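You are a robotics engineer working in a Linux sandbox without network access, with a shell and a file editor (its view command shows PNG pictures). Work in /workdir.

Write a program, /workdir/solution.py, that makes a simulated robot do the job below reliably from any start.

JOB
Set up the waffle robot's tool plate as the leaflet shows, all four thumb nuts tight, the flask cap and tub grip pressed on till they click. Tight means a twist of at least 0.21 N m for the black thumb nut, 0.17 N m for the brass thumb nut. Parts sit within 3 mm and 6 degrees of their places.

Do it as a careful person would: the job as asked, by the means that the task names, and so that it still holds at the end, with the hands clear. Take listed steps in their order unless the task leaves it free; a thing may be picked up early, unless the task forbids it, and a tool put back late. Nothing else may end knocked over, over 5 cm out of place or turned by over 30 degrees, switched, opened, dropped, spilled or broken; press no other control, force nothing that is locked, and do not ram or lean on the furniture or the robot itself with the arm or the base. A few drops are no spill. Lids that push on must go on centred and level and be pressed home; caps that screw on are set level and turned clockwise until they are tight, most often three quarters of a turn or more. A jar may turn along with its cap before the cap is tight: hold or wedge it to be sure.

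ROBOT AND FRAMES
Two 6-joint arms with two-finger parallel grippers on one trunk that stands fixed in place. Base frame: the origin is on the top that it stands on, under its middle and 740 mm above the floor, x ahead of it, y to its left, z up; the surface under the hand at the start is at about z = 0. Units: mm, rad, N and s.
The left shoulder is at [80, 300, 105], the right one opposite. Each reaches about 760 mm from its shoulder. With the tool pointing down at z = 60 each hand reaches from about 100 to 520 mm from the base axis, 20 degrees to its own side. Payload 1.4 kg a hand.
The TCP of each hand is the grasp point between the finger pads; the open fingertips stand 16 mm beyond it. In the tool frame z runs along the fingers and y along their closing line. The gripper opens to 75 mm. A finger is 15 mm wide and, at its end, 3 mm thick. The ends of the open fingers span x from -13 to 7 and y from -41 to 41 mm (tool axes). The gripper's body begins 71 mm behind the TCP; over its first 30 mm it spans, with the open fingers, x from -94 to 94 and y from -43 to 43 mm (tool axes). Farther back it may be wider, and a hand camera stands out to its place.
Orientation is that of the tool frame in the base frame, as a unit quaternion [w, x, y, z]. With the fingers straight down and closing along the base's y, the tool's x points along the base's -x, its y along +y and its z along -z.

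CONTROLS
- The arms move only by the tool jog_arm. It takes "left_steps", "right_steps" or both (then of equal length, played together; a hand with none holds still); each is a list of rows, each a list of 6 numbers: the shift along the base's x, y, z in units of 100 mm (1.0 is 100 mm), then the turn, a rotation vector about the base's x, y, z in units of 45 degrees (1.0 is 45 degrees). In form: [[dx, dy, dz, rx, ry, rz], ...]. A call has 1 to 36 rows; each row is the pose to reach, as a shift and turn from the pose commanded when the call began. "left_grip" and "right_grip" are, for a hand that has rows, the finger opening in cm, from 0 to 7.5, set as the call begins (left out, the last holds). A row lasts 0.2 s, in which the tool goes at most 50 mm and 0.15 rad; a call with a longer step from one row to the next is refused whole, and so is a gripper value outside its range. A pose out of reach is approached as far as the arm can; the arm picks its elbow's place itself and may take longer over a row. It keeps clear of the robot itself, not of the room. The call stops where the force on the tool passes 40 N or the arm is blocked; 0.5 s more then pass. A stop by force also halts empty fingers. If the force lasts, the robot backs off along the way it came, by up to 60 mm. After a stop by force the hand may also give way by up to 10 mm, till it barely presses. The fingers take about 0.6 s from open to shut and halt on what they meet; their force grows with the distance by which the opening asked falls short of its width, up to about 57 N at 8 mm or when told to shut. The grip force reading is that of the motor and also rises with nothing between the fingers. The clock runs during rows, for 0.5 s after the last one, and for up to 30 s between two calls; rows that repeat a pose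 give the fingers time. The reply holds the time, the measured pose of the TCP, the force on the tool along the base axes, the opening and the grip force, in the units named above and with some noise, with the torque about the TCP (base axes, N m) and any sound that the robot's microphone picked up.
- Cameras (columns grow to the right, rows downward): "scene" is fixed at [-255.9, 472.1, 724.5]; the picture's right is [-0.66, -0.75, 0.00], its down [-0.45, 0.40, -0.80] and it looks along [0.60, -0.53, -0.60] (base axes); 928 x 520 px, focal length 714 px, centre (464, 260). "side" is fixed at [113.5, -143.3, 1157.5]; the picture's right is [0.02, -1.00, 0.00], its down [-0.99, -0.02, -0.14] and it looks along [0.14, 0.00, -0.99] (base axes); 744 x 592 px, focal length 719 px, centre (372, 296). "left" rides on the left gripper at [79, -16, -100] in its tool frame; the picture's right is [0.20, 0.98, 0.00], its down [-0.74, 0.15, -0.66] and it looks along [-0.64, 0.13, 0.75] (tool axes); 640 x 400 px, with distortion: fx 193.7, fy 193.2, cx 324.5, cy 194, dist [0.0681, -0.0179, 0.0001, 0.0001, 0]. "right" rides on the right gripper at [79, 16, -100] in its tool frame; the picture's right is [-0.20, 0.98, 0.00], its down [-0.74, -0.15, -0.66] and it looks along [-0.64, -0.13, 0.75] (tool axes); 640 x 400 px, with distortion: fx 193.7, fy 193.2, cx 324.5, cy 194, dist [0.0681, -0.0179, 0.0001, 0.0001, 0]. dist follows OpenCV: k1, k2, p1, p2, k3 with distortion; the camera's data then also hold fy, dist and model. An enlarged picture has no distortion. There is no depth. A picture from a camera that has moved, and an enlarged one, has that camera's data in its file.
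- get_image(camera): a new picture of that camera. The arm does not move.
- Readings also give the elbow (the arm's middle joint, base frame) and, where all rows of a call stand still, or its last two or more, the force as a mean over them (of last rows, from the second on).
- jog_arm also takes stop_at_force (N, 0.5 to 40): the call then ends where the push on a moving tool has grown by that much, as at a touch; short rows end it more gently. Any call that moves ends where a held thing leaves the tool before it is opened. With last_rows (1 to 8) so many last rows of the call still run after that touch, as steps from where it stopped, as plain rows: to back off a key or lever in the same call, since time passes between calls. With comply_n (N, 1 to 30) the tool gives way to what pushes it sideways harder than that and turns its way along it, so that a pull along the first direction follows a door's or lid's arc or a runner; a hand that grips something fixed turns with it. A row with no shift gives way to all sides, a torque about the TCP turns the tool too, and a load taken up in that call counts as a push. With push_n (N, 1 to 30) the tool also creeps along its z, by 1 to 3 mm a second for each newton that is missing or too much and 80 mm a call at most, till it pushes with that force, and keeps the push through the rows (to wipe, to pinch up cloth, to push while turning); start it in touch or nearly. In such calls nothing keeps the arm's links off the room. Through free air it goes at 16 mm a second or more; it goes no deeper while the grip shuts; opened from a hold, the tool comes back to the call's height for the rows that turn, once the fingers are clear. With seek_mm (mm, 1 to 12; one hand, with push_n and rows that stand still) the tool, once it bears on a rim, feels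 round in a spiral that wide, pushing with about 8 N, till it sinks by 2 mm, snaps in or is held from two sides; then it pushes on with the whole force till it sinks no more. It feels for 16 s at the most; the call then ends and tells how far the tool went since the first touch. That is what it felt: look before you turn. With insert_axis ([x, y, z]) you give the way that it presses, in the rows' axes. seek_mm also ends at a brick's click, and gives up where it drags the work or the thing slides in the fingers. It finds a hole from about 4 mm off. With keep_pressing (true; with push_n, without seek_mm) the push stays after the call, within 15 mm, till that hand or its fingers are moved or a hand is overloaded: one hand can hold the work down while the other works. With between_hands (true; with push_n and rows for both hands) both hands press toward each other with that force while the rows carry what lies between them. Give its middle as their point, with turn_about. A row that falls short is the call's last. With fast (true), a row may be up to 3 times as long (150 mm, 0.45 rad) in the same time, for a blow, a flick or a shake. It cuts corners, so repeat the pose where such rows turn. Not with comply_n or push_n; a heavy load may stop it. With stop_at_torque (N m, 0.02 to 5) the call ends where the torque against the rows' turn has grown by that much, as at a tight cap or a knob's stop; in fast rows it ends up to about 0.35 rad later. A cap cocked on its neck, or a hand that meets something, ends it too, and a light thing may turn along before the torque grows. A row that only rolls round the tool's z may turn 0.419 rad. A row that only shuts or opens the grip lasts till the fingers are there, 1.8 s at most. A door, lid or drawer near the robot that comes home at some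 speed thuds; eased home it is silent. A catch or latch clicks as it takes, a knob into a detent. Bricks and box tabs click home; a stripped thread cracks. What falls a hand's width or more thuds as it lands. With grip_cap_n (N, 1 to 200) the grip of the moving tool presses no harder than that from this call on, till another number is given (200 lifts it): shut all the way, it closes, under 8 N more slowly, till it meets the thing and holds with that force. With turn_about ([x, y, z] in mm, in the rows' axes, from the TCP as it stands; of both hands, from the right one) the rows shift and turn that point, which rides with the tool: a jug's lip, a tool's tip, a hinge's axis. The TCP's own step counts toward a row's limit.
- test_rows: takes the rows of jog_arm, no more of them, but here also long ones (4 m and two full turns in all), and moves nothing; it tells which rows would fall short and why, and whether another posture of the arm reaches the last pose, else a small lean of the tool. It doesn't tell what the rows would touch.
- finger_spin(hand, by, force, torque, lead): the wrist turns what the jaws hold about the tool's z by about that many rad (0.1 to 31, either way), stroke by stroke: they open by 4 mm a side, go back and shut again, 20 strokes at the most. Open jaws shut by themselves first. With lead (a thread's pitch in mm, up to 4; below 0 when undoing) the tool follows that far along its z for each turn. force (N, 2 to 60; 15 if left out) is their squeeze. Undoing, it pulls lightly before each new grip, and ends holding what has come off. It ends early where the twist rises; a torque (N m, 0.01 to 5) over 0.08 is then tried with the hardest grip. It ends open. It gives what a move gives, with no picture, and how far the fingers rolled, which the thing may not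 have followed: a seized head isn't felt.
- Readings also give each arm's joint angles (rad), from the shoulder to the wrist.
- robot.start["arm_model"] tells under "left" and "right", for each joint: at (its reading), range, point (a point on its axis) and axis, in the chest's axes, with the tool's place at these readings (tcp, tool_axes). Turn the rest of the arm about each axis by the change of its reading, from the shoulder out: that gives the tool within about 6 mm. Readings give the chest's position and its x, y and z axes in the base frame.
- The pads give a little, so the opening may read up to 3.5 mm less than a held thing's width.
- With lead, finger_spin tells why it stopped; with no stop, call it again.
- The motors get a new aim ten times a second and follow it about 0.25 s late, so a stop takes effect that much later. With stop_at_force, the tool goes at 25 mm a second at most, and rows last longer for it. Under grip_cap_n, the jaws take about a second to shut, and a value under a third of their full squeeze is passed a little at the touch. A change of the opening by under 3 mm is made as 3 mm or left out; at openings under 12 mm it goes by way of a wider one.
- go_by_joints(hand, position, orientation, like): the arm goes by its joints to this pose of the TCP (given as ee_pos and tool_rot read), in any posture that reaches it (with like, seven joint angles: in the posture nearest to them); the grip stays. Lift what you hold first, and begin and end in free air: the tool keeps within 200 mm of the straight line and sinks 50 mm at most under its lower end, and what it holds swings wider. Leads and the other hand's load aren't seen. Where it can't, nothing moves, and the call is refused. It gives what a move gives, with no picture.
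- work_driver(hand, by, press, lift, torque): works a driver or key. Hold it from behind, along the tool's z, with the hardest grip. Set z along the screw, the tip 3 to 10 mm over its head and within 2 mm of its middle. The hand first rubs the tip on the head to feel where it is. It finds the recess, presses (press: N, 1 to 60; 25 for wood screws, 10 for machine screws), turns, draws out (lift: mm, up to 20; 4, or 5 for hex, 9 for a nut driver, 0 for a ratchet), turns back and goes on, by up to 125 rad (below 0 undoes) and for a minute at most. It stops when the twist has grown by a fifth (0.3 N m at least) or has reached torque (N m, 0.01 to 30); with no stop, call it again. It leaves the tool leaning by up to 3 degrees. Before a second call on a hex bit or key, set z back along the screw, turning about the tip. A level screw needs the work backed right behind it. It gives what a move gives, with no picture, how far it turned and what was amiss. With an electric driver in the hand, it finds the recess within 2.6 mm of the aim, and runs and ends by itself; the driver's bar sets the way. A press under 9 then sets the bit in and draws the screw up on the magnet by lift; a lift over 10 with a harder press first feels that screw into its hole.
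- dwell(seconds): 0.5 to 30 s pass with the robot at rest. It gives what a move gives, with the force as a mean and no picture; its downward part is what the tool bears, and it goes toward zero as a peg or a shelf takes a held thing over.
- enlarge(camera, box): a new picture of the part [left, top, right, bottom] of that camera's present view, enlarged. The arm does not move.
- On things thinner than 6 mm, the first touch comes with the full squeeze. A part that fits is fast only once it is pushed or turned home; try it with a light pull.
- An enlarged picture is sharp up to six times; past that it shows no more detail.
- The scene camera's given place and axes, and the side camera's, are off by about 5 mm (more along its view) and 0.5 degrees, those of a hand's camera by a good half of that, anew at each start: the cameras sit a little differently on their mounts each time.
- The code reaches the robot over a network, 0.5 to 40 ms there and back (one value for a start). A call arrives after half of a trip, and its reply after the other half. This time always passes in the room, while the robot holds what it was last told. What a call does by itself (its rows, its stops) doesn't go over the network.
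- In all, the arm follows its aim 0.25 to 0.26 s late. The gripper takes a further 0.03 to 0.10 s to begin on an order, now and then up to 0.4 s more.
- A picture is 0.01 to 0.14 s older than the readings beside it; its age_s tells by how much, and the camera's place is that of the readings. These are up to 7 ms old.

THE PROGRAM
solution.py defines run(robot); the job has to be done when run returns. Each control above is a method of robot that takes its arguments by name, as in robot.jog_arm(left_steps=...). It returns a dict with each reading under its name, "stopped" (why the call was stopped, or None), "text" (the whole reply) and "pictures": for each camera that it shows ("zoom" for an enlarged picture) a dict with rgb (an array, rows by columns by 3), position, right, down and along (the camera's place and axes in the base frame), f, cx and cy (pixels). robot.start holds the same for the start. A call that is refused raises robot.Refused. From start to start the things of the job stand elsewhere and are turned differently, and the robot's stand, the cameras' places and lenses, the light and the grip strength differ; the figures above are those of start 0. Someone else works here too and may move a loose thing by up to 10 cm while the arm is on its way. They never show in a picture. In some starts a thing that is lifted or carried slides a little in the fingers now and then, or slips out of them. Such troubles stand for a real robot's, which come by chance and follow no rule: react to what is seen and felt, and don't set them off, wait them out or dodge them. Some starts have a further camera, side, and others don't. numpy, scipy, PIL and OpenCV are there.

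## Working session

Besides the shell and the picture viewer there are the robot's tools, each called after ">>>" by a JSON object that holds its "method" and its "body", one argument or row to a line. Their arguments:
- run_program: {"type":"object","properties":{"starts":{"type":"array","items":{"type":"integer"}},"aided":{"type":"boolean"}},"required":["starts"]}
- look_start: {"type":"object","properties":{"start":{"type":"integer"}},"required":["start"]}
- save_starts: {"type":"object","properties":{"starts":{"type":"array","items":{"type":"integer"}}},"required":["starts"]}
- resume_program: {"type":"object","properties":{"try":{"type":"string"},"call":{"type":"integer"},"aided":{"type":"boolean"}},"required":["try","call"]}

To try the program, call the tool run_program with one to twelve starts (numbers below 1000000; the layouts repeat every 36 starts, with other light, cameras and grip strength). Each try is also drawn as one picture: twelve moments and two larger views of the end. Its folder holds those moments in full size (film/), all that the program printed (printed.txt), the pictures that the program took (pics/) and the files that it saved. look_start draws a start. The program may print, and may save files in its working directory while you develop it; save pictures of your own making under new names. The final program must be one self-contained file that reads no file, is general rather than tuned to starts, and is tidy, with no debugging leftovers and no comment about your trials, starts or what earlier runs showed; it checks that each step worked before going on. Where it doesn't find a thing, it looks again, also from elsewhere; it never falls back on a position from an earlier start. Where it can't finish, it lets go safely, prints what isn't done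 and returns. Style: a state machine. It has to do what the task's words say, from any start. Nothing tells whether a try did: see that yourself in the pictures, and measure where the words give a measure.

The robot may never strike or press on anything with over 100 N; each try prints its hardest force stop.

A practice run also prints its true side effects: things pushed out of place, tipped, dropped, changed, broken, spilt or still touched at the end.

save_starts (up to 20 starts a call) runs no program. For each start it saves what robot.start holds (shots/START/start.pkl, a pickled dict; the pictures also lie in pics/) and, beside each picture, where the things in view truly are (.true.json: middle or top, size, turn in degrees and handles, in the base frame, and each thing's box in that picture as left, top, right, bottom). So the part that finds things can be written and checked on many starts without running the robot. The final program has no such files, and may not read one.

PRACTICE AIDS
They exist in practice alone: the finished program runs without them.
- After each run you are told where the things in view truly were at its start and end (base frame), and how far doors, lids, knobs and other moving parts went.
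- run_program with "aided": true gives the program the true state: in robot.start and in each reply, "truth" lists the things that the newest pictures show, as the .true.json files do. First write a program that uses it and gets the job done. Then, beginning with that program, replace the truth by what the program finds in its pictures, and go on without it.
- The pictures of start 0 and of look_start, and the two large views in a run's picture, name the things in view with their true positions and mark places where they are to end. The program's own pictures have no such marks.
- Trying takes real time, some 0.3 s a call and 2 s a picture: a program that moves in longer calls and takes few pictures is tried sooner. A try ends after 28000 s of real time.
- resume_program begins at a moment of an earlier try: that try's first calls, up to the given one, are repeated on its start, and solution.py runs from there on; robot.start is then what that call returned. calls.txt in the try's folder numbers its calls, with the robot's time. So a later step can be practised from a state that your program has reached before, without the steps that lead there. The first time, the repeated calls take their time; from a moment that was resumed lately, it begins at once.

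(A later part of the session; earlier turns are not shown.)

```bash
cd /workdir; cat src/i_rig.py; cat src/e_parts.py
```

```text
from h_planner import *

# --------------------------------------------------------------------------------------- rig

ROW_UNITS = np.repeat([100.0, np.pi / 4], 3)
DEAD_BANDS = np.array([0.05, 0.12, 0.1, 0.15, 0.19, 0.26]) * DEG
PARK = (-60, -8, -18, -8, 0, 0)


class Slipped(Exception):
    """The load has left the fingers."""


class Blocked(Exception):
    """A move through what should be free air was stopped."""


def distorted(picture, rays):
    """The pixels of a camera at which rays (x / z and y / z) arrive."""
    k1, k2 = picture.get('dist', (0, 0))[:2]
    square = np.minimum((rays ** 2).sum(-1, keepdims=True), 3.5)
    return rays * (1 + k1 * square + k2 * square ** 2) * picture['f'] + (picture['cx'], picture['cy'])


def spaced(start, poses, fast):
    """The poses, with more between any two that lie too far apart for one row."""
    result = []
    for before, pose in zip([start, *poses], poses):
        twist = twist_between(before, pose)
        count = int(max(norm(twist[:3]) / 48, norm(twist[3:]) / 0.145) / (3 if fast else 1)) + 1
        result += [nudged(before, twist * (i + 1) / count) for i in range(count)]
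    return result


def rows_from(start, poses):
    """The rows of a call that leads from the commanded pose through these poses."""
    rows = np.array([twist_between(start, pose) for pose in poses])
    for before, row in zip(rows, rows[1:]):
        if row[3:] @ before[3:] < -4:
            row[3:] -= 2 * np.pi * unit(row[3:])
    return (rows / ROW_UNITS).tolist()


class Servo:
    """Leads an arm's commands so that its soft, sticky joints end at the readings asked for.

    Each joint trails its command by a sag and, along its way, by a dead band. Both are learnt.
    """

    def __init__(self, hand, pose):
        self.hand, self.command, self.ways = hand, pose, np.zeros(6)
        self.trails = np.c_[np.zeros(6), DEAD_BANDS]
        self.cov = np.array([np.diag([0.3 * DEG, 0.4 * band]) ** 2 for band in DEAD_BANDS])

    def lead(self, start, rows):
        """The poses to command for rows of joint readings."""
        poses = []
        for before, joints in zip([start, *rows], rows):
            self.ways = np.clip(self.ways + (joints - before) / (0.06 * DEG), -1, 1)
            self.cov[:, 0, 0] += (0.012 * DEG) ** 2 + (0.3 * DEG) ** 2 * norm(joints - before)
            poses.append(tool_pose(self.hand, joints + self.trails[:, 0] + self.trails[:, 1] * self.ways))
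        return poses

    def learn(self, joints):
        """Takes in the readings at the end of a move through free air."""
        shares = np.c_[np.ones(6), self.ways]
        misses = solve_joints(self.hand, self.command)[0] - joints - (shares * self.trails).sum(1)
        shared = np.einsum('jab,jb->ja', self.cov, shares)
        gains = shared / ((shared * shares).sum(1, keepdims=True) + (0.07 * DEG) ** 2)
        self.trails += gains * misses[:, None]
        self.trails[:, 1] = np.clip(self.trails[:, 1], 0, 3 * DEAD_BANDS)
        self.cov -= gains[:, :, None] * shared[:, None]

    def restart(self, pose):
        """After a stop, the robot goes on from its measured pose."""
        self.command, self.ways = pose, np.zeros(6)
        self.cov[:, 0, 0] += (0.2 * DEG) ** 2


class Rig:
    """The robot's arms and cameras, kept in step with the world."""

    def __init__(self, robot):
        self.robot, self.reply, self.lenses = robot, robot.start, robot.start['pictures']
        self.fixed_cameras = [camera for camera in self.lenses if camera not in SIDES]
        self.servos = {hand: Servo(hand, read_pose(robot.start, hand)) for hand in SIDES}
        self.shift_sums = {hand: 0.02 * np.eye(6, 7) for hand in SIDES}
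        self.world = World(self.fixed_cameras, {hand: self.readings(hand) for hand in SIDES})
        self.fingers_seen, self.parked, self.clicked = set(), set(), False
        self.moving, self.goal = None, np.eye(4)  # the hand that moved last, and where it was bound

    def gap(self, hand):
        return self.reply[hand + '_finger_gap']

    def readings(self, hand):
        return solve_joints(hand, read_pose(self.reply, hand))[0]

    def load(self, hand):
        return next((body for body in self.world.found() if body.hand == hand), None)

    def note(self, reply):
        """Takes in the readings and sounds of a reply."""
        self.reply = reply
        heard = reply['text'].partition('heard:')[2]
        self.clicked |= 'click' in heard or 'snap' in heard
        for hand in SIDES:
            self.world.follow(hand, self.readings(hand))

    def play(self, hand, rows, touching=False, opening=None, **options):
        """Takes an arm through rows of joint readings. Tells whether it got to their end."""
        self.moving = hand
        self.parked.discard(hand)
        servo, start = self.servos[hand], self.world.joints[hand]
        commands = spaced(servo.command, servo.lead(start, rows), options.get('fast'))
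        if opening is not None:
            options[hand + '_grip'] = float(opening) / 10
            commands.insert(0, servo.command)
        for call in np.array_split(commands, (len(commands) + 35) // 36):
            options[hand + '_steps'] = rows_from(servo.command, call)
            self.note(self.robot.jog_arm(**options))
            servo.command, load = call[-1], self.load(hand)
            stopped = self.reply['stopped'] or 'out of reach' in self.reply['text']
            if stopped:
                servo.restart(read_pose(self.reply, hand))
            if load and self.gap(hand) < load.width - 6:
                raise Slipped
            if stopped and touching:
                return False
            if stopped:
                if not self.reply['stopped']:
                    self.retreat(hand, np.array([start, *rows]))
                raise Blocked
        if not touching:
            miss = norm((read_pose(self.reply, hand) - tool_pose(hand, rows[-1]))[:3, 3])
            if miss > 10 and norm(self.reply[hand + '_force']) > 12:
                raise Blocked
            servo.learn(self.readings(hand))
        return True

    def retreat(self, hand, rows):
        """Goes back along rows that the arm could not follow to their end."""
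        self.play(hand, rows[:max(norm(rows - self.world.joints[hand]).argmin(), 1)][::-1], True)

    def follow(self, hand, way, stride, sweep, **options):
        """Goes through a list of joint readings in rows of at most so many mm and rad."""
        way = np.r_[[self.world.joints[hand]], way]
        fine = np.vstack([np.linspace(start, end, int(abs(end - start).max() / 0.04) + 1, endpoint=False)
                          for start, end in zip(way, way[1:])] + [way[-1]])
        poses = [tool_pose(hand, joints) for joints in fine]
        twists = np.array([twist_between(*pair) for pair in zip(poses, poses[1:])])
        marks = np.r_[0, np.cumsum(np.maximum(norm(twists[:, :3]) / stride, norm(twists[:, 3:]) / sweep))]
        paces = np.ones(int(marks[-1]) + 1)
        if marks[-1] > 3 and stride > 15:
            paces = np.r_[0.3, 0.6, paces[2:], 0.6, 0.35, 0.15]
        rows = np.array([np.interp(np.cumsum(paces) / paces.sum() * marks[-1], marks, joint)
                         for joint in fine.T]).T
        return self.play(hand, rows, **options)

    def trace(self, hand, poses, stride=8, sweep=0.08, **options):
        """Takes the tool through true poses that lie close together."""
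        return self.follow(hand, [self.world.readings_for(hand, pose) for pose in poses], stride, sweep,
                           **options)

    def glide(self, hand, pose, stride=8, **options):
        return self.trace(hand, [pose], stride, **options)

    def settle(self, hand, pose, within):
        """Glides to a true pose and works off what the joints' friction leaves."""
        for _ in range(3):
            self.glide(hand, pose)
            error = twist_between(self.world.tool(hand), pose)
            if norm(error[:2]) < within and abs(error[2]) < 1.5 and norm(error[3:]) < 1.5 * within * DEG:
                break

    def rise(self, hand, height, **options):
        """Takes the tool straight up, leaning it where the arm needs that."""
        heights = np.linspace(0, height, int(height / 8) + 2)[1:]
        self.trace(hand, raised(self.world, hand, self.world.tool(hand)[None], heights)[0][0], **options)

    def make_room(self, hand):
        for other in SIDES:
            if other != hand:
                self.park(other)

    def can_swing(self, hand, joints, *onward):
        """Asks the robot whether it has room for the way to new joint readings, and on to more."""
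        self.make_room(hand)
        way = plan_way(self.world, hand, joints, OPEN, tallest(self.world.loose_parts()))
        way = [*way[np.linspace(0, len(way) - 1, 34 - len(onward)).astype(int)], *onward]
        rows = rows_from(self.servos[hand].command, [tool_pose(hand, each) for each in way])
        return 'would meet' not in self.robot.test_rows(**{hand + '_steps': rows})['text']

    def reaches(self, hand, pose, *onward):
        """Whether the robot has room for the tool to come down to a true pose, and on to more."""
        down = raised(self.world, hand, pose[None], [30, 15, 0])[1][0]
        return self.can_swing(hand, *down, *(self.world.readings_for(hand, each) for each in onward))

    def look_out(self, point, used=()):
        """Takes a hand to a good view of a point. Tells which hand."""
        for hand, joints in plan_lookouts(self.world, point, used)[:30]:
            if self.can_swing(hand, joints):
                self.swing(hand, joints)
                return hand
        raise Blocked

    def swing(self, hand, joints, floor=0.0):
        """Takes an arm over everything to new joint readings, with the other arm out of the way."""
        self.make_room(hand)
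        way = plan_way(self.world, hand, joints, self.gap(hand), floor)
        self.follow(hand, way, *((22, 0.11) if self.load(hand) else (32, 0.13)))

    def travel(self, hand, pose, above, floor=0.0):
        """Swings to a place straight over a true pose."""
        self.goal = pose
        self.swing(hand, raised(self.world, hand, pose[None], [above])[1][0, 0], floor)

    def descend(self, hand, pose, above, **options):
        """Comes straight down to a place over a true pose."""
        start = max((self.world.tool(hand) - pose)[2, 3], above)
        heights = np.linspace(start, above, int((start - above) / 10) + 2)[1:]
        self.trace(hand, raised(self.world, hand, pose[None], heights)[0][0], 14, **options)

    def park(self, hand):
        if hand not in self.parked:
            floor = tallest(self.world.loose_parts())
            way = plan_way(self.world, hand, posture(hand, PARK), self.gap(hand), floor)
            self.follow(hand, way, 36, 0.13)
            self.parked.add(hand)

    def open(self, hand, opening):
        self.play(hand, [], True, opening)

    def shut(self, hand, force):
        self.play(hand, [], True, 0, grip_cap_n=force)

    def look(self, camera, points, focal=0.0):
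        """A view of some points: one enlarged picture, or several for at least this focal length."""
        lens, world = self.lenses[camera], self.world
        size = np.array(lens['rgb'].shape[1::-1])
        pose = world.tool(camera) @ world.mount(camera) if camera in SIDES else picture_pose(lens)
        local = apply(inv(pose), points)
        rays = local[local[:, 2] > 25, :2] / local[local[:, 2] > 25, 2:]
        rays = rays[(abs(distorted(lens, rays) - size / 2) < size / 2).all(1)]
        if not len(rays):
            return None
        low, high = rays.min(0), rays.max(0)
        span = size / (focal or min(6 * lens['f'], *(size / (high - low + 1e-3))))
        counts = np.ceil((high - low) / span * 1.03 if focal else np.ones(2)).astype(int)
        whole = self.robot.get_image(camera=camera)['pictures'][camera] if counts.max() > 1 else None
        tiles = []
        for place in grid(*[np.linspace(0, 1, count) if count > 1 else [0.5] for count in counts]):
            start = low + (high - low - span) * place
            if ((rays >= start) & (rays <= start + span)).all(1).any():
                pixels = np.clip(distorted(lens, start + span * grid((0, 1), (0, 1))), 0, size)
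                box = [*pixels.min(0).tolist(), *pixels.max(0).tolist()]
                tiles.append(self.robot.enlarge(camera=camera, box=box)['pictures']['zoom'])
        return self._view(camera, stitch(whole, tiles) if whole else tiles[0])

    def _readings_at(self, view):
        """The joint readings at a picture, from its camera's place less a shift that is learnt.

        One part of that shift is fixed to the base and one to the tool.
        """
        tool, sums = view.given @ inv(camera_mount(view.camera)), self.shift_sums[view.camera]
        terms = np.c_[np.eye(3), tool[:3, :3]]
        sums += terms.T @ np.c_[terms, (read_pose(self.reply, view.camera) - tool)[:3, 3]]
        return solve_joints(view.camera, shift(*terms @ np.linalg.solve(sums[:, :6], sums[:, 6])) @ tool)[0]

    def _view(self, camera, picture):
        view, world = View(camera, picture), self.world
        if camera in SIDES:
            view.joints = self._readings_at(view)
            world.follow(camera, view.joints)
            wide_open = self.gap(camera) > OPEN - 1
            if camera not in self.fingers_seen and wide_open and world.observe_fingers(view):
                self.fingers_seen.add(camera)
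            back, half = inv(world.mount(camera)), self.gap(camera) / 2
            view.screens = [(PALM, back), *[(FINGERS[side], back @ shift(y=side * half)) for side in FINGERS]]
        world.aim(view)
        block_robot(view, {hand: world.links(hand) for hand in SIDES})
        return view
from d_views import *

# ------------------------------------------------------------------------------------- parts

UPRIGHT = np.eye(4)


def lowest(shape, pose):
    return apply(pose, np.vstack(shape.solids))[:, 2].min()


@dataclass
class Pinch:
    """A place where two faces of a part can be taken between the fingers."""
    centre: tuple
    axis: np.ndarray
    width: float
    depth: float  # how far the fingertips best reach beyond the centre
    cost: float = 0.0


@dataclass(eq=False)
class Kind:
    name: str
    shape: Shape
    colour: str = 'grey'
    core: tuple = ()  # width, length, bottom and top of the plain piece by which it is spotted
    pinches: tuple = ()
    count: int = 1
    folds: int = 1  # how many times it looks the same in a turn; 0 if it is round
    fixed: bool = False
    support: float = 0.5  # the share of its edges that a picture must show
    squeeze: float = 200.0  # the most that the fingers may press on it (N)
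    play: float = 0.0  # how far it can shift in its seat
    reversible: bool = False  # it looks much the same turned end for end
    plain: float = 0.75  # the share of its edges that a close picture usually shows at least
    tips: tuple = ((X, 0),)  # the ways it may lie on the table, the usual one first
    tumbles: tuple = ()  # further ways in which it may lie after a fall

    def doubt(self, pose, deviations):
        """The covariance of a twist of such a part. A round one's turn about its axis is left out."""
        root = np.diag(deviations)
        if not self.folds:
            root[3:] -= 0.99 * np.outer(pose[:3, 2], pose[:3, 2]) @ root[3:]
        return root @ root.T

    @cached_property
    def rests(self):
        tipped = [turn(axis, degrees * DEG) for axis, degrees in self.tips + self.tumbles]
        return [shift(z=-lowest(self.shape, each)) @ each for each in tipped]

    @cached_property
    def symmetries(self):
        count = self.folds or 24
        return np.array([turn(Z, 2 * np.pi * i / count) for i in range(count)])

    @cached_property
    def stances(self):
        """Each of its rests in each of its symmetries."""
        return np.concatenate([rest @ self.symmetries for rest in self.rests])

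    def stance_index(self, pose):
        return (self.stances[:, 2, :3] @ pose[2, :3]).argmax()

    def upright(self, pose):
        """The direction that would be straight up if a part at this pose did not lean."""
        return pose[:3, :3] @ self.stances[self.stance_index(pose), 2, :3]

    def levelled(self, pose):
        up = self.upright(pose)
        lean = unit(np.cross(up, Z)) * np.arccos(min(up[2], 1))
        return about(apply(pose, self.shape.middle), np.r_[0, 0, 0, lean]) @ pose

    def reversals(self, pose):
        """The poses in which such a part is turned end for end in the same place."""
        turned = [pose @ about(Z * np.mean(self.core[2:]), np.r_[0, 0, 0, np.pi * axis])
                  for axis in ((X, Y, Z) if self.folds == 1 else (Y,))]
        overturns = any(rest[2, 2] < -0.9 for rest in self.rests)
        return [each for each in turned if each[2, 2] > -0.7 or overturns]

    def rest_index(self, pose):
        """In which of its ways such a part lies."""
        return next((i for i, rest in enumerate(self.rests) if self.same_side_up(pose, rest)), 0)

    def same_side_up(self, pose, other):
        return ((pose @ self.symmetries)[:, 2, :3] @ other[2, :3]).max() > 0.8

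    def mismatch(self, pose, other):
        """How far apart two poses of such a part are: their middles, and their turn."""
        turns = norm(rotvec(pose[:3, :3].T @ (other @ self.symmetries)[:, :3, :3]))
        if not self.folds:
            turns = np.arccos(np.clip(pose[:3, 2] @ other[:3, 2], -1, 1))
        return norm(apply(pose, self.shape.middle) - apply(other, self.shape.middle)), turns.min()

    def evidence(self, edges, support):
        """How much it speaks for such a part if this share of so many edges is seen."""
        return edges * (support - 0.6 * self.plain)

    def sits(self, pose, goal, height=0.0):
        """Whether such a part is at its goal, or at most so high over it."""
        error = (pose - goal)[:3, 3]
        aligned = self.mismatch(pose, goal)[1] < 4.5 * DEG
        return aligned and norm(error[:2]) < 2.5 and -3 < error[2] < height + 1.8


def tab_pinch(kind):
    return Pinch((0, HOLE_Y[kind] + 11, 6), X, 30, 4)


OVER = ((X, 90), (X, 180))
KINDS = {kind.name: kind for kind in (
    Kind('plate', plate_shape(), 'grey', (350, 200, 0, 12), fixed=True),
    Kind('leaflet', leaflet_shape(), fixed=True),
    Kind('stand', stand_shape(), 'grey', (46, 46, 0, 52), folds=4, fixed=True),
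    Kind('cradle', mount_shape('cradle'), 'blue', (58, 130, 0, 16),
         (Pinch((0, -45, 9), X, 58, 6), Pinch((0, -10, 9), X, 58, 6, 1),
          Pinch((0, 40, 9), X, 58, 6, 4), tab_pinch('cradle'))),
    Kind('holder', mount_shape('holder'), 'red', (58, 58, 0, 36),
         (tab_pinch('holder'), Pinch((0, -5, 22), X, 58, 10, 0.5), Pinch((0, 0, 24), Y, 58, 9, 2))),
    Kind('dock', mount_shape('dock'), 'black', (70, 54, 0, 12),
         (tab_pinch('dock'), Pinch((25, 0, 7), Y, 54, 4, 3), Pinch((-25, 0, 7), Y, 54, 4, 3)),
         plain=0.6),
    Kind('nut', nut_shape(28, 19, 8.7), 'black', (28, 28, 5, 16),
         (Pinch((0, 0, 10.5), X, 28, 7), Pinch((0, 0, 8), X, 28, 4, 3)),
         count=3, folds=0, plain=0.65, tumbles=OVER),
    Kind('body', fork_body_shape(), 'grey', (60, 44, 0, 16),
         (Pinch((0, 0, 13), X, 60, 3.5), Pinch((0, 0, 13), Y, 44, 3.5), Pinch((0, 0, 8), X, 60, 5),
          Pinch((0, 0, 8), Y, 44, 5)), folds=2, play=1, tumbles=((X, 90), (Y, 90))),
    Kind('skewer', skewer_shape(), 'white', (12, 36, 0, 12),
         (Pinch((0, 0, 9.5), X, 12, 2), Pinch((0, 9, 9.5), X, 12, 2),
          Pinch((0, -9, 9.5), X, 12, 2, 0.5), Pinch((0, 0, 7), X, 12, 4),
          Pinch((0, 0, 11), Y, 36, 2, 4)), count=2, play=1),
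    Kind('clamp', clamp_shape(), 'grey', (60, 36, 0, 16),
         (Pinch((0, 0, 9), X, 60, 6), Pinch((0, 0, 9), Y, 36, 6)), folds=2, play=1,
         tumbles=(*OVER, (Y, 90))),
    Kind('brass', nut_shape(24, 18, 6.6), 'yellow', (24, 24, 5, 16),
         (Pinch((0, 0, 10.5), X, 24, 7), Pinch((0, 0, 8), X, 24, 4, 3)), folds=0, tumbles=OVER),
    Kind('tub', tub_shape(), 'white', (50, 122, 0, 36),
         (Pinch((0, 10, 30), X, 50, 12), Pinch((0, 47, 26), X, 50, 10),
          Pinch((0, -30, 30), X, 50, 12, 2), Pinch((0, 48, 28), Y, 26, 6, 4)),
         support=0.45, plain=0.6, play=1),
    Kind('flask', flask_shape(), 'white', (46, 46, 14, 26), (Pinch((0, 0, 68), X, 21, 12),),
         folds=0, support=0.45, plain=0.65, play=1.3, tumbles=((X, 101),)),
    Kind('grip', grip_shape(), 'grey', (32, 22, 0, 27),
         (Pinch((0, 0, 13.5), X, 32, 8), Pinch((0, 0, 13.5), X, 32, 2, 1),
          Pinch((0, 0, 13.5), Y, 22, 8), Pinch((0, 0, 13.5), Z, 27, 6, 1)),
         folds=2, reversible=True, plain=0.7, play=1, tips=((X, 90), (X, 0)), tumbles=((X, 180), (Y, 90))),
    Kind('cap', cap_shape(), 'yellow', (29, 29, 0, 18),
         (Pinch((0, 0, 10), X, 29, 7), Pinch((0, 0, 7), X, 29, 5, 3)), folds=0, play=1.3, tumbles=OVER),
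    Kind('brush', brush_shape(), 'green', (30, 30, 48, 72),
         (Pinch((0, 0, 61), X, 30, 9), Pinch((0, 0, 56), X, 30, 6, 3)), folds=0, tumbles=((X, 88), (X, 180))),
    Kind('pull', pull_shape(), 'corded', (51, 37, 0, 32),
         (Pinch((0, 0, 18), Y, 37, 11), Pinch((0, 0, 18), X, 51, 11), Pinch((0, 0, 24), Y, 37, 9, 3),
          Pinch((0, 0, 24), X, 51, 9, 3), Pinch((0, 0, 16), Z, 31.5, 9, 1)),
         folds=2, support=0.45, plain=0.7, tumbles=(*OVER, (Y, 90))),
)}
OPEN_FINGERS = Kind('fingers', open_fingers_shape(), fixed=True, support=0.6)


@dataclass(eq=False)
class Step:
    """One part's place in the leaflet."""
    label: str
    part: str
    base: str  # the part that it sits on
    seat: tuple  # where it ends, in that part's frame
    travel: float  # how far above its seat it first meets anything
    bearing: float = 0.0  # how far above its seat it comes to rest by its own weight
    lead: float = 0.0  # the pitch of a nut's thread
    twist: float = 0.0  # at which a nut is tight (N m)
    clicks: bool = False
    heel: float = 0.0  # how far behind its origin the end lies that is to go in first
    pins: tuple = ()  # the fitted parts that cannot leave their places once it is done


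def leaflet_steps():
    names = {'cradle': 'tub cradle', 'holder': 'flask holder', 'dock': 'fork dock'}
    for part, name in names.items():
        seat = (STUD_X[part], STUD_Y - HOLE_Y[part], PLATE_TOP)
        yield Step(name, part, 'plate', seat, 22, pins=(part,))
    for part, name in names.items():
        seat = (STUD_X[part], STUD_Y, 22)
        yield Step(f'black nut of the {name}', 'nut', 'plate', seat, 12, 7, 1.25, 0.21, pins=('nut',))
    yield Step('fork body', 'body', 'dock', (0, 0, 4), 8)
    yield Step('left skewer', 'skewer', 'body', (-19, 0, 10), 6, heel=18)
    yield Step('right skewer', 'skewer', 'body', (19, 0, 10), 6, heel=18)
    yield Step('fork clamp', 'clamp', 'body', (0, 0, 19.5), 25.5, pins=('skewer',))
    yield Step('brass nut', 'brass', 'body', (0, 0, 35.5), 9.5, 5.5, 1.0, 0.17, pins=('clamp', 'brass'))
    yield Step('batter tub', 'tub', 'cradle', (0, 0, 4), 12)
    yield Step('flask', 'flask', 'holder', (0, 0, 4), 32)
    yield Step('tub grip', 'grip', 'tub', (0, 50, 36), 10, 4, clicks=True)
    yield Step('flask cap', 'cap', 'flask', (0, 0, 79.5), 12.5, 3.5, clicks=True)
    yield Step('oil brush', 'brush', 'plate', (*TUBE, 16), 48)
    yield Step('pull block', 'pull', 'plate', (*PULL_PINS, PLATE_TOP), 14)


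STEPS = list(leaflet_steps())
```

```bash
cd /workdir; ls runs | tail -15; cat tmp/t153.py; grep -n "def skewer_shape" -A14 src/c_shapes.py; ls runs/058_start153 | head -30; cat tmp/sm.sh tmp/lg.sh
```

```text
057_start119
057_start121
057_start123
057_start127
058_start144
058_start147
058_start149
058_start151
058_start153
058_start155
058_start84
058_start85
058_start90
058_start91
059_start153
import sys;sys.path.insert(0,'/workdir/dev')
from load import *
for st in ('s0370','s0410'):
    J=load('058_start153/'+st);w=J.world;w.shunned=[]
    b=min(w.named('skewer'),key=lambda b:b.local[0,3]);g=J.grasps[b.kind];T=terrain_of(w,but=[b])
    print(st,f(b.local[:3,3]))
    tw_=b.local@b.kind.symmetries
    for sk in [SQUARE]+[s*k for k in SKEWS for s in (1,-1)]:
        c=g.rate(w,T.including(b) if sk.any() else T,tw_,5,approach_opening(g.widths,14+50*abs(sk[0])),0.5*DEG,sk)
        print(f(sk/DEG,0),[(int(np.isfinite(c[:,i]).sum()),round(float(c[:,i].min()),1)) for i in (0,1)])
227:def skewer_shape():
228-    shape = Shape()
229-    shape.block(0, 0, 12, 36, 0, 12)
230-    shape.wire(grid([0], np.arange(19.5, 92, 3), [6]), Y, 1.5)
231-    shape.solid(0, 62, 2.4, 88, 4.8, 7.2)
232-    return shape
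233-
234-
235-def clamp_shape():
236-    shape = Shape()
237-    shape.block(0, 0, 60, 36, 0, 16, 2.5, rings=('top',))
238-    shape.ring(0, 0, 60, 36, 2.5, 0, 'foot', keep=lambda x, y: abs(abs(x) - 19) > 7)
239-    shape.disc(0, 0, 6.8, 16, 'rim')
240-    shape.disc(0, 0, 6.8, 0, 'mouth')
241-    for x in (19, -19):
calls.txt
film
film.png
log.txt
pics
printed.txt
s0059_choose.pkl
s0086_choose.pkl
s0113_choose.pkl
s0140_choose.pkl
s0167_choose.pkl
s0211_choose.pkl
s0236_choose.pkl
s0279_choose.pkl
s0302_choose.pkl
s0347_choose.pkl
s0370_choose.pkl
s0395_search.pkl
s0410_choose.pkl
s0445_choose.pkl
s0452_search.pkl
s0466_choose.pkl
s0466_search.pkl
s0480_choose.pkl
s0480_search.pkl
s0494_choose.pkl
s0494_search.pkl
s0508_choose.pkl
solution.py
v001.jpg
#!/bin/bash
# short summary of a run
/workdir/tmp/lg.sh $1 ${2:-150} | grep -E "^[0-9]+ (APPROACH|SEARCH|SHOVE|CLEAR|LOSE|BACK|PUT|!!|hunt|SURVEY|AUDIT|FINISH|ABANDON|Traceback)" | sed 's/APPROACH //; s/ skew 0//; s/+14 / /; s/ tilt 0//; s/ -> final//; s/ [0-9]* poses//' | cut -c1-${2:-100}
#!/bin/bash
cat /workdir/runs/$1*/log.txt | cut -c1-${2:-250} | sed 's/jog_ar //' | paste -sd' ' | sed 's/\[[0-9]*|[0-9]*s\] *at/ at/g; s/\[\([0-9]*\)|[0-9]*s\] */\n\1 /g'
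```

>>> {"method": "look_start", "body": {
  "start": 9
}}

```text
t: 0.0
left_ee_pos: [397.9, 297.2, 132.2]
left_tool_rot: [0.001, -0.002, 1.0, -0.003]
left_force: [-1.2, 0.2, 0.1]
left_moment: [0.0, -0.05, 0.03]
left_finger_gap: 75.0
left_gripper_force: 0.1
left_joint angles: [0.003, 0.433, 0.0, 1.267, 1.44, 1.566, 0.009]
left_elbow: [191.1, 299.1, 345.1]
right_ee_pos: [398.2, -297.8, 131.2]
right_tool_rot: [0.002, 0.002, 1.0, 0.002]
right_force: [-0.8, -0.1, 0.3]
right_moment: [0.02, 0.01, 0.02]
right_finger_gap: 75.0
right_gripper_force: 0.2
right_joint angles: [0.003, 0.433, 0.0, 1.272, 1.435, 1.567, 0.009]
right_elbow: [190.8, -300.1, 344.8]
chest position: [-0.0, -0.0, 105.0]
chest axes: [[1.0, 0.0, 0.0], [0.0, 1.0, 0.0], [0.0, 0.0, 1.0]]
pictures: runs/060_start9/pics/000_scene.png, runs/060_start9/pics/000_right.png, runs/060_start9/pics/000_left.png, runs/060_start9/pics/000_side.png
```

View /workdir/runs/060_start9/pics/000_side.png

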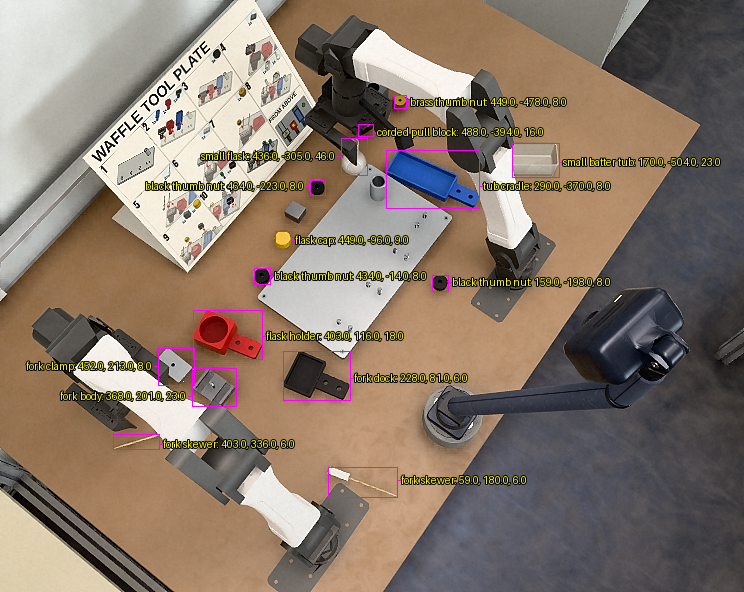

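```bash
cd /workdir; python3 tmp/t153.py; tmp/lg.sh 058_start153 220 | sed -n '/^37[0-9]/,/^47[0-9]/p' | grep -v test_rows | head -70
```

```text
s0370 [102.2 192.3 0.0]
[0 0] [(4, 5.3), (7, 4.9)]
[0 10] [(4, 4.4), (7, 5.0)]
[-0 -10] [(4, 5.3), (0, inf)]
[10 0] [(4, 5.3), (7, 4.9)]
[-10 -0] [(1, 6.1), (2, 6.1)]
[0 20] [(8, 3.5), (6, 1.7)]
[-0 -20] [(9, 4.3), (4, 1.7)]
[20 0] [(2, 5.5), (7, 4.9)]
[-20 -0] [(7, 2.6), (0, inf)]
[30 0] [(2, 5.5), (4, 6.1)]
[-30 -0] [(6, 2.1), (13, 1.6)]
[40 0] [(2, 5.6), (6, 5.6)]
[-40 -0] [(8, 1.4), (24, 1.0)]
s0410 [86.1 196.3 -0.1]
[0 0] [(0, inf), (1, 7.0)]
[0 10] [(0, inf), (2, 6.5)]
[-0 -10] [(2, 5.7), (0, inf)]
[10 0] [(1, 6.1), (3, 6.4)]
[-10 -0] [(0, inf), (0, inf)]
[0 20] [(9, 3.9), (9, 1.9)]
[-0 -20] [(7, 4.9), (6, 1.9)]
[20 0] [(4, 5.6), (5, 5.2)]
[-20 -0] [(0, inf), (0, inf)]
[30 0] [(4, 5.8), (5, 5.2)]
[-30 -0] [(2, 3.2), (5, 2.2)]
[40 0] [(3, 6.0), (2, 6.4)]
[-40 -0] [(4, 1.8), (8, 1.9)]
370 view 98 left dock 0.96 plate 0.87 body 0.97 
370 CHECK [-0.5 0.5 0.1] 0.2 
370 CHOOSE left skewer try 0 missing [] 
371 l 26 [-111.4 556.6 229.9]  -> [193.2 537.3 305.7] F [2 2 4] M [-0.01 0.02 -0.01] gap 64.7 0.0   t573  at [-4.3 -0.9 1.8] 
381 APPROACH skewer left w36+31 tilt -30 skew 20 at [102 192 0] -> [286 154 0] 
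382 l 22 [-86.9 -348.3 -180.9]  -> [107.4 188.4 124.3] F [0 0 1] M [-0.03 0.01 0.00] gap 64.7 0.1   t583  at [-1.4 -0.6 -1.1] 
383 l 1 [0.0 0.0 0.0] {'left_grip': 6.75} -> [107.2 187.9 123.9] F [-1 3 -2] M [-0.01 -0.01 -0.04] gap 67.5 0.1   t584 
384 view 99 left skewer 0.91 
385 l 7 [0.5 0.1 -66.3]  -> [105.9 189.2 58.8] F [0 0 2] M [0.00 0.07 -0.02] gap 67.5 0.1   t586  at [-1.9 -0.1 -0.1] 
386 view 100 left skewer 0.97 
387 l 2 [2.0 0.3 -19.6]  -> [107.6 189.3 39.3] F [-3 4 0] M [-0.01 -0.01 0.01] gap 67.5 0.0   t587  at [-0.0 0.1 0.1] 
388 view 101 left skewer 0.97 
388 GRASP  
389 l 1 [0.3 -0.1 -5.9]  -> [108.3 188.0 33.6] F [-1 -1 1] M [0.00 0.03 0.03] gap 67.5 0.0   t588  at [0.4 -1.2 0.2] 
390 l 1 [-0.0 0.1 0.7]  -> [108.4 188.2 32.7] F [-0 -1 1] M [0.03 0.05 0.06] gap 67.5 0.0   t589  at [0.5 -0.9 -0.7] 
391 l 1 [-0.9 1.2 1.2]  -> [108.0 188.6 33.5] F [1 -2 -1] M [-0.05 0.03 -0.03] gap 67.5 0.0   t589  at [0.1 -0.5 0.1] 
392 l 1 [-0.1 -0.5 -5.8]  -> [107.9 188.5 29.9] F [-0 1 2] M [0.01 -0.01 0.00] gap 67.5 0.0   t590  at [0.1 -0.6 0.5] 
393 l 1 [0.0 0.0 0.0] {'grip_cap_n': 200.0, 'left_grip': 0.0} -> [106.5 191.4 33.9] F [3 -3 8] M [0.02 -0.04 0.03] gap 0.0 39.2   t591 
394 l 1 [0.0 0.0 0.0] {'left_grip': 6.75} -> [106.7 191.4 34.7] F [0 0 -0] M [-0.01 0.03 0.00] gap 67.9 0.0   t593 
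395 l 4 [-0.8 3.2 35.2]  -> [107.4 192.7 62.9] F [-2 0 -2] M [-0.04 0.00 0.04] gap 67.9 0.1   t595  at [0.5 1.0 0.2] 
395 SEARCH  
396 l 26 [85.5 345.7 241.2]  -> [193.8 537.9 305.2] F [1 1 2] M [0.00 0.04 -0.01] gap 67.9 0.1   t601  at [-3.7 -0.3 1.3] 
398 r 24 [114.5 569.0 104.2]  -> [310.6 32.9 406.6] F [-2 -1 -3] M [-0.02 -0.05 0.01] gap 33.1 0.1   t607 
399 r 23 [-268.8 133.4 -210.7]  -> [40.3 166.5 200.8] F [2 4 2] M [0.01 0.07 0.05] gap 33.1 0.1   t612  at [-2.1 0.7 -0.2] 
404 view 102 right  
404 hunt skewer 19 poses -> [86.3 195.8 -0.1][0 -4 93] 0.98 57 False 7s 
406 r 19 [44.6 -37.9 297.2]  -> [85.2 128.8 496.2] F [2 4 6] M [-0.08 0.08 0.01] gap 33.1 0.0   t624 
407 r 19 [47.1 -17.2 -331.8]  -> [132.5 110.4 164.7] F [-2 -7 -4] M [0.03 -0.05 0.03] gap 33.1 0.0   t629  at [-0.2 -1.7 -1.9] 
410 view 103 right clamp 0.97 
410 hunt skewer 36 poses -> [85.8 196.1 0.5][4 -3 93] 0.88 100 True 10s 
410 CHOOSE left skewer try 1 missing [] 
415 r 20 [228.9 -175.7 171.2]  -> [361.8 -63.8 335.2] F [4 3 6] M [-0.02 0.02 -0.04] gap 33.1 0.1   t647 
416 r 19 [-164.0 -475.3 -29.2]  -> [196.2 -539.0 305.1] F [2 -1 4] M [0.03 0.01 0.05] gap 33.1 0.1   t651  at [-1.3 -0.8 1.2] 
420 APPROACH skewer left w12+14 tilt 0 skew 0 at [379 300 -0] -> final 
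421 l 15 [186.8 -238.4 -186.8]  -> [380.6 299.0 120.2] F [-0 0 1] M [0.00 0.06 -0.03] gap 67.9 0.1   t656  at [1.5 -1.5 -0.0] 
422 l 1 [0.0 0.0 0.0] {'left_grip': 2.6} -> [381.1 299.2 118.7] F [5 1 2] M [-0.03 0.03 -0.02] gap 25.7 0.0   t657 
423 view 104 left clamp 0.93 skewer 0.98 
424 l 5 [-3.0 0.6 -68.7]  -> [377.7 300.3 49.2] F [1 1 2] M [-0.04 0.05 0.05] gap 25.7 0.1   t659  at [-0.6 0.6 -3.1] 
425 view 105 left skewer 0.97 
426 l 2 [-0.1 -1.3 -17.1]  -> [377.8 298.7 33.2] F [2 -0 2] M [0.00 0.01 0.00] gap 25.7 0.1   t660  at [0.1 -1.1 0.9] 
427 view 106 left skewer 0.96 
427 GRASP  
428 l 1 [-0.4 -0.1 -6.5]  -> [377.2 298.9 27.0] F [1 -0 2] M [0.04 0.03 0.03] gap 25.7 0.1   t661  at [-0.3 0.5 0.7] 
429 l 1 [0.2 -0.1 -4.4]  -> [377.0 298.3 21.7] F [-3 -0 0] M [-0.03 0.01 -0.03] gap 25.7 0.0   t662  at [-0.4 -0.3 -0.6] 
430 l 1 [0.0 0.0 0.0] {'grip_cap_n': 200.0, 'left_grip': 0.0} -> [376.6 298.9 20.6] F [4 0 2] M [0.07 0.02 -0.01] gap 10.9 54.1   t663 
431 l 2 [-1.4 0.2 9.0]  -> [376.5 299.7 28.6] F [0 0 -2] M [0.05 -0.01 0.03] gap 10.9 54.2   t664  at [-0.1 0.8 -0.0] 
432 view 107 left skewer 0.90 
432 held err [74.7 307.9 -18.3][1.2 -0.6 54.3] slide [-1.7 -0.0 -1.8][0.2 -0.9 -0.2] 
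432 CARRY  
433 l 24 [-72.3 -302.8 34.5]  -> [304.1 -3.0 65.6] F [-2 2 1] M [0.04 0.03 0.01] gap 10.9 54.2   t669  at [0.3 -0.0 -0.2] 
434 view 108 left body 0.96 dock 0.98 cap 0.93 holder 1.00 clamp 0.90 plate 1.00 skewer 0.87 
434 held err [0.8 -0.1 15.8][-0.1 0.4 -0.3] slide [-1.8 -0.1 -1.5][0.4 -0.8 -0.1] 
434 ALIGN  
435 l 1 [-0.1 0.2 -5.6]  -> [304.1 -3.7 58.4] F [4 -4 0] M [-0.02 0.03 -0.04] gap 10.9 54.0   t671  at [1.0 -0.5 0.7] 
436 view 109 left body 0.95 dock 0.98 cap 0.86 holder 1.00 plate 1.00 skewer 0.88 
436 held err [1.3 -0.3 8.4][-0.2 -0.1 0.0] slide [-1.9 -0.1 -1.5][0.5 -0.9 -0.1] 
437 l 1 [-1.1 0.5 -0.0]  -> [302.8 -4.5 58.8] F [5 -6 1] M [-0.01 0.03 -0.05] gap 10.9 54.1   t672  at [-0.1 -1.1 0.8] 
438 view 110 left body 0.95 dock 0.97 cap 0.87 holder 1.00 plate 1.00 skewer 0.88 
438 held err [-0.0 -1.0 8.4][-0.0 -0.2 -0.2] slide [-1.9 -0.1 -1.4][0.5 -0.9 -0.1] 
439 l 1 [-0.2 0.3 0.1]  -> [302.2 -3.8 58.9] F [4 -4 0] M [-0.01 -0.03 -0.04] gap 10.9 54.2   t673  at [-0.7 -0.5 0.6] 
440 view 111 left body 0.96 dock 0.97 cap 0.92 holder 1.00 plate 1.00 skewer 0.87 
440 held err [-0.7 -0.4 8.4][0.0 -0.0 0.0] slide [-2.0 -0.1 -1.3][0.6 -0.9 -0.1] 
440 INSERT [-0.7 -0.4 8.4][0.0 -0.0 0.0] 
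441 l 13 [-0.2 0.9 -10.5]  -> [301.5 -2.3 51.1] F [-2 3 5] M [0.06 -0.03 0.04] gap 10.9 53.9   t676  at [-1.3 0.9 0.7] 
442 l 2 [0.7 0.1 -2.7]  -> [301.5 -2.1 50.6] F [2 -3 9] M [0.04 0.07 0.03] gap 10.9 54.1   t677  at [-1.3 1.1 2.2] 
442 RELEASE [-1.5 1.0 0.2][-0.1 0.5 0.2] 
443 l 1 [0.0 0.0 0.0] {'left_grip': 1.7} -> [301.1 -1.7 51.4] F [1 -0 -0] M [0.00 0.01 -0.01] gap 16.8 0.1   t679 
444 l 4 [-1.9 2.5 34.4]  -> [300.7 1.2 76.7] F [0 -0 -3] M [-0.06 -0.02 0.04] gap 16.8 0.0   t680  at [-0.6 2.6 -2.7] 
445 view 112 left body 0.94 dock 0.96 cap 0.94 plate 0.99 holder 1.00 skewer 0.98 
445 CHECK [-0.7 0.0 0.4] 1.7 
```

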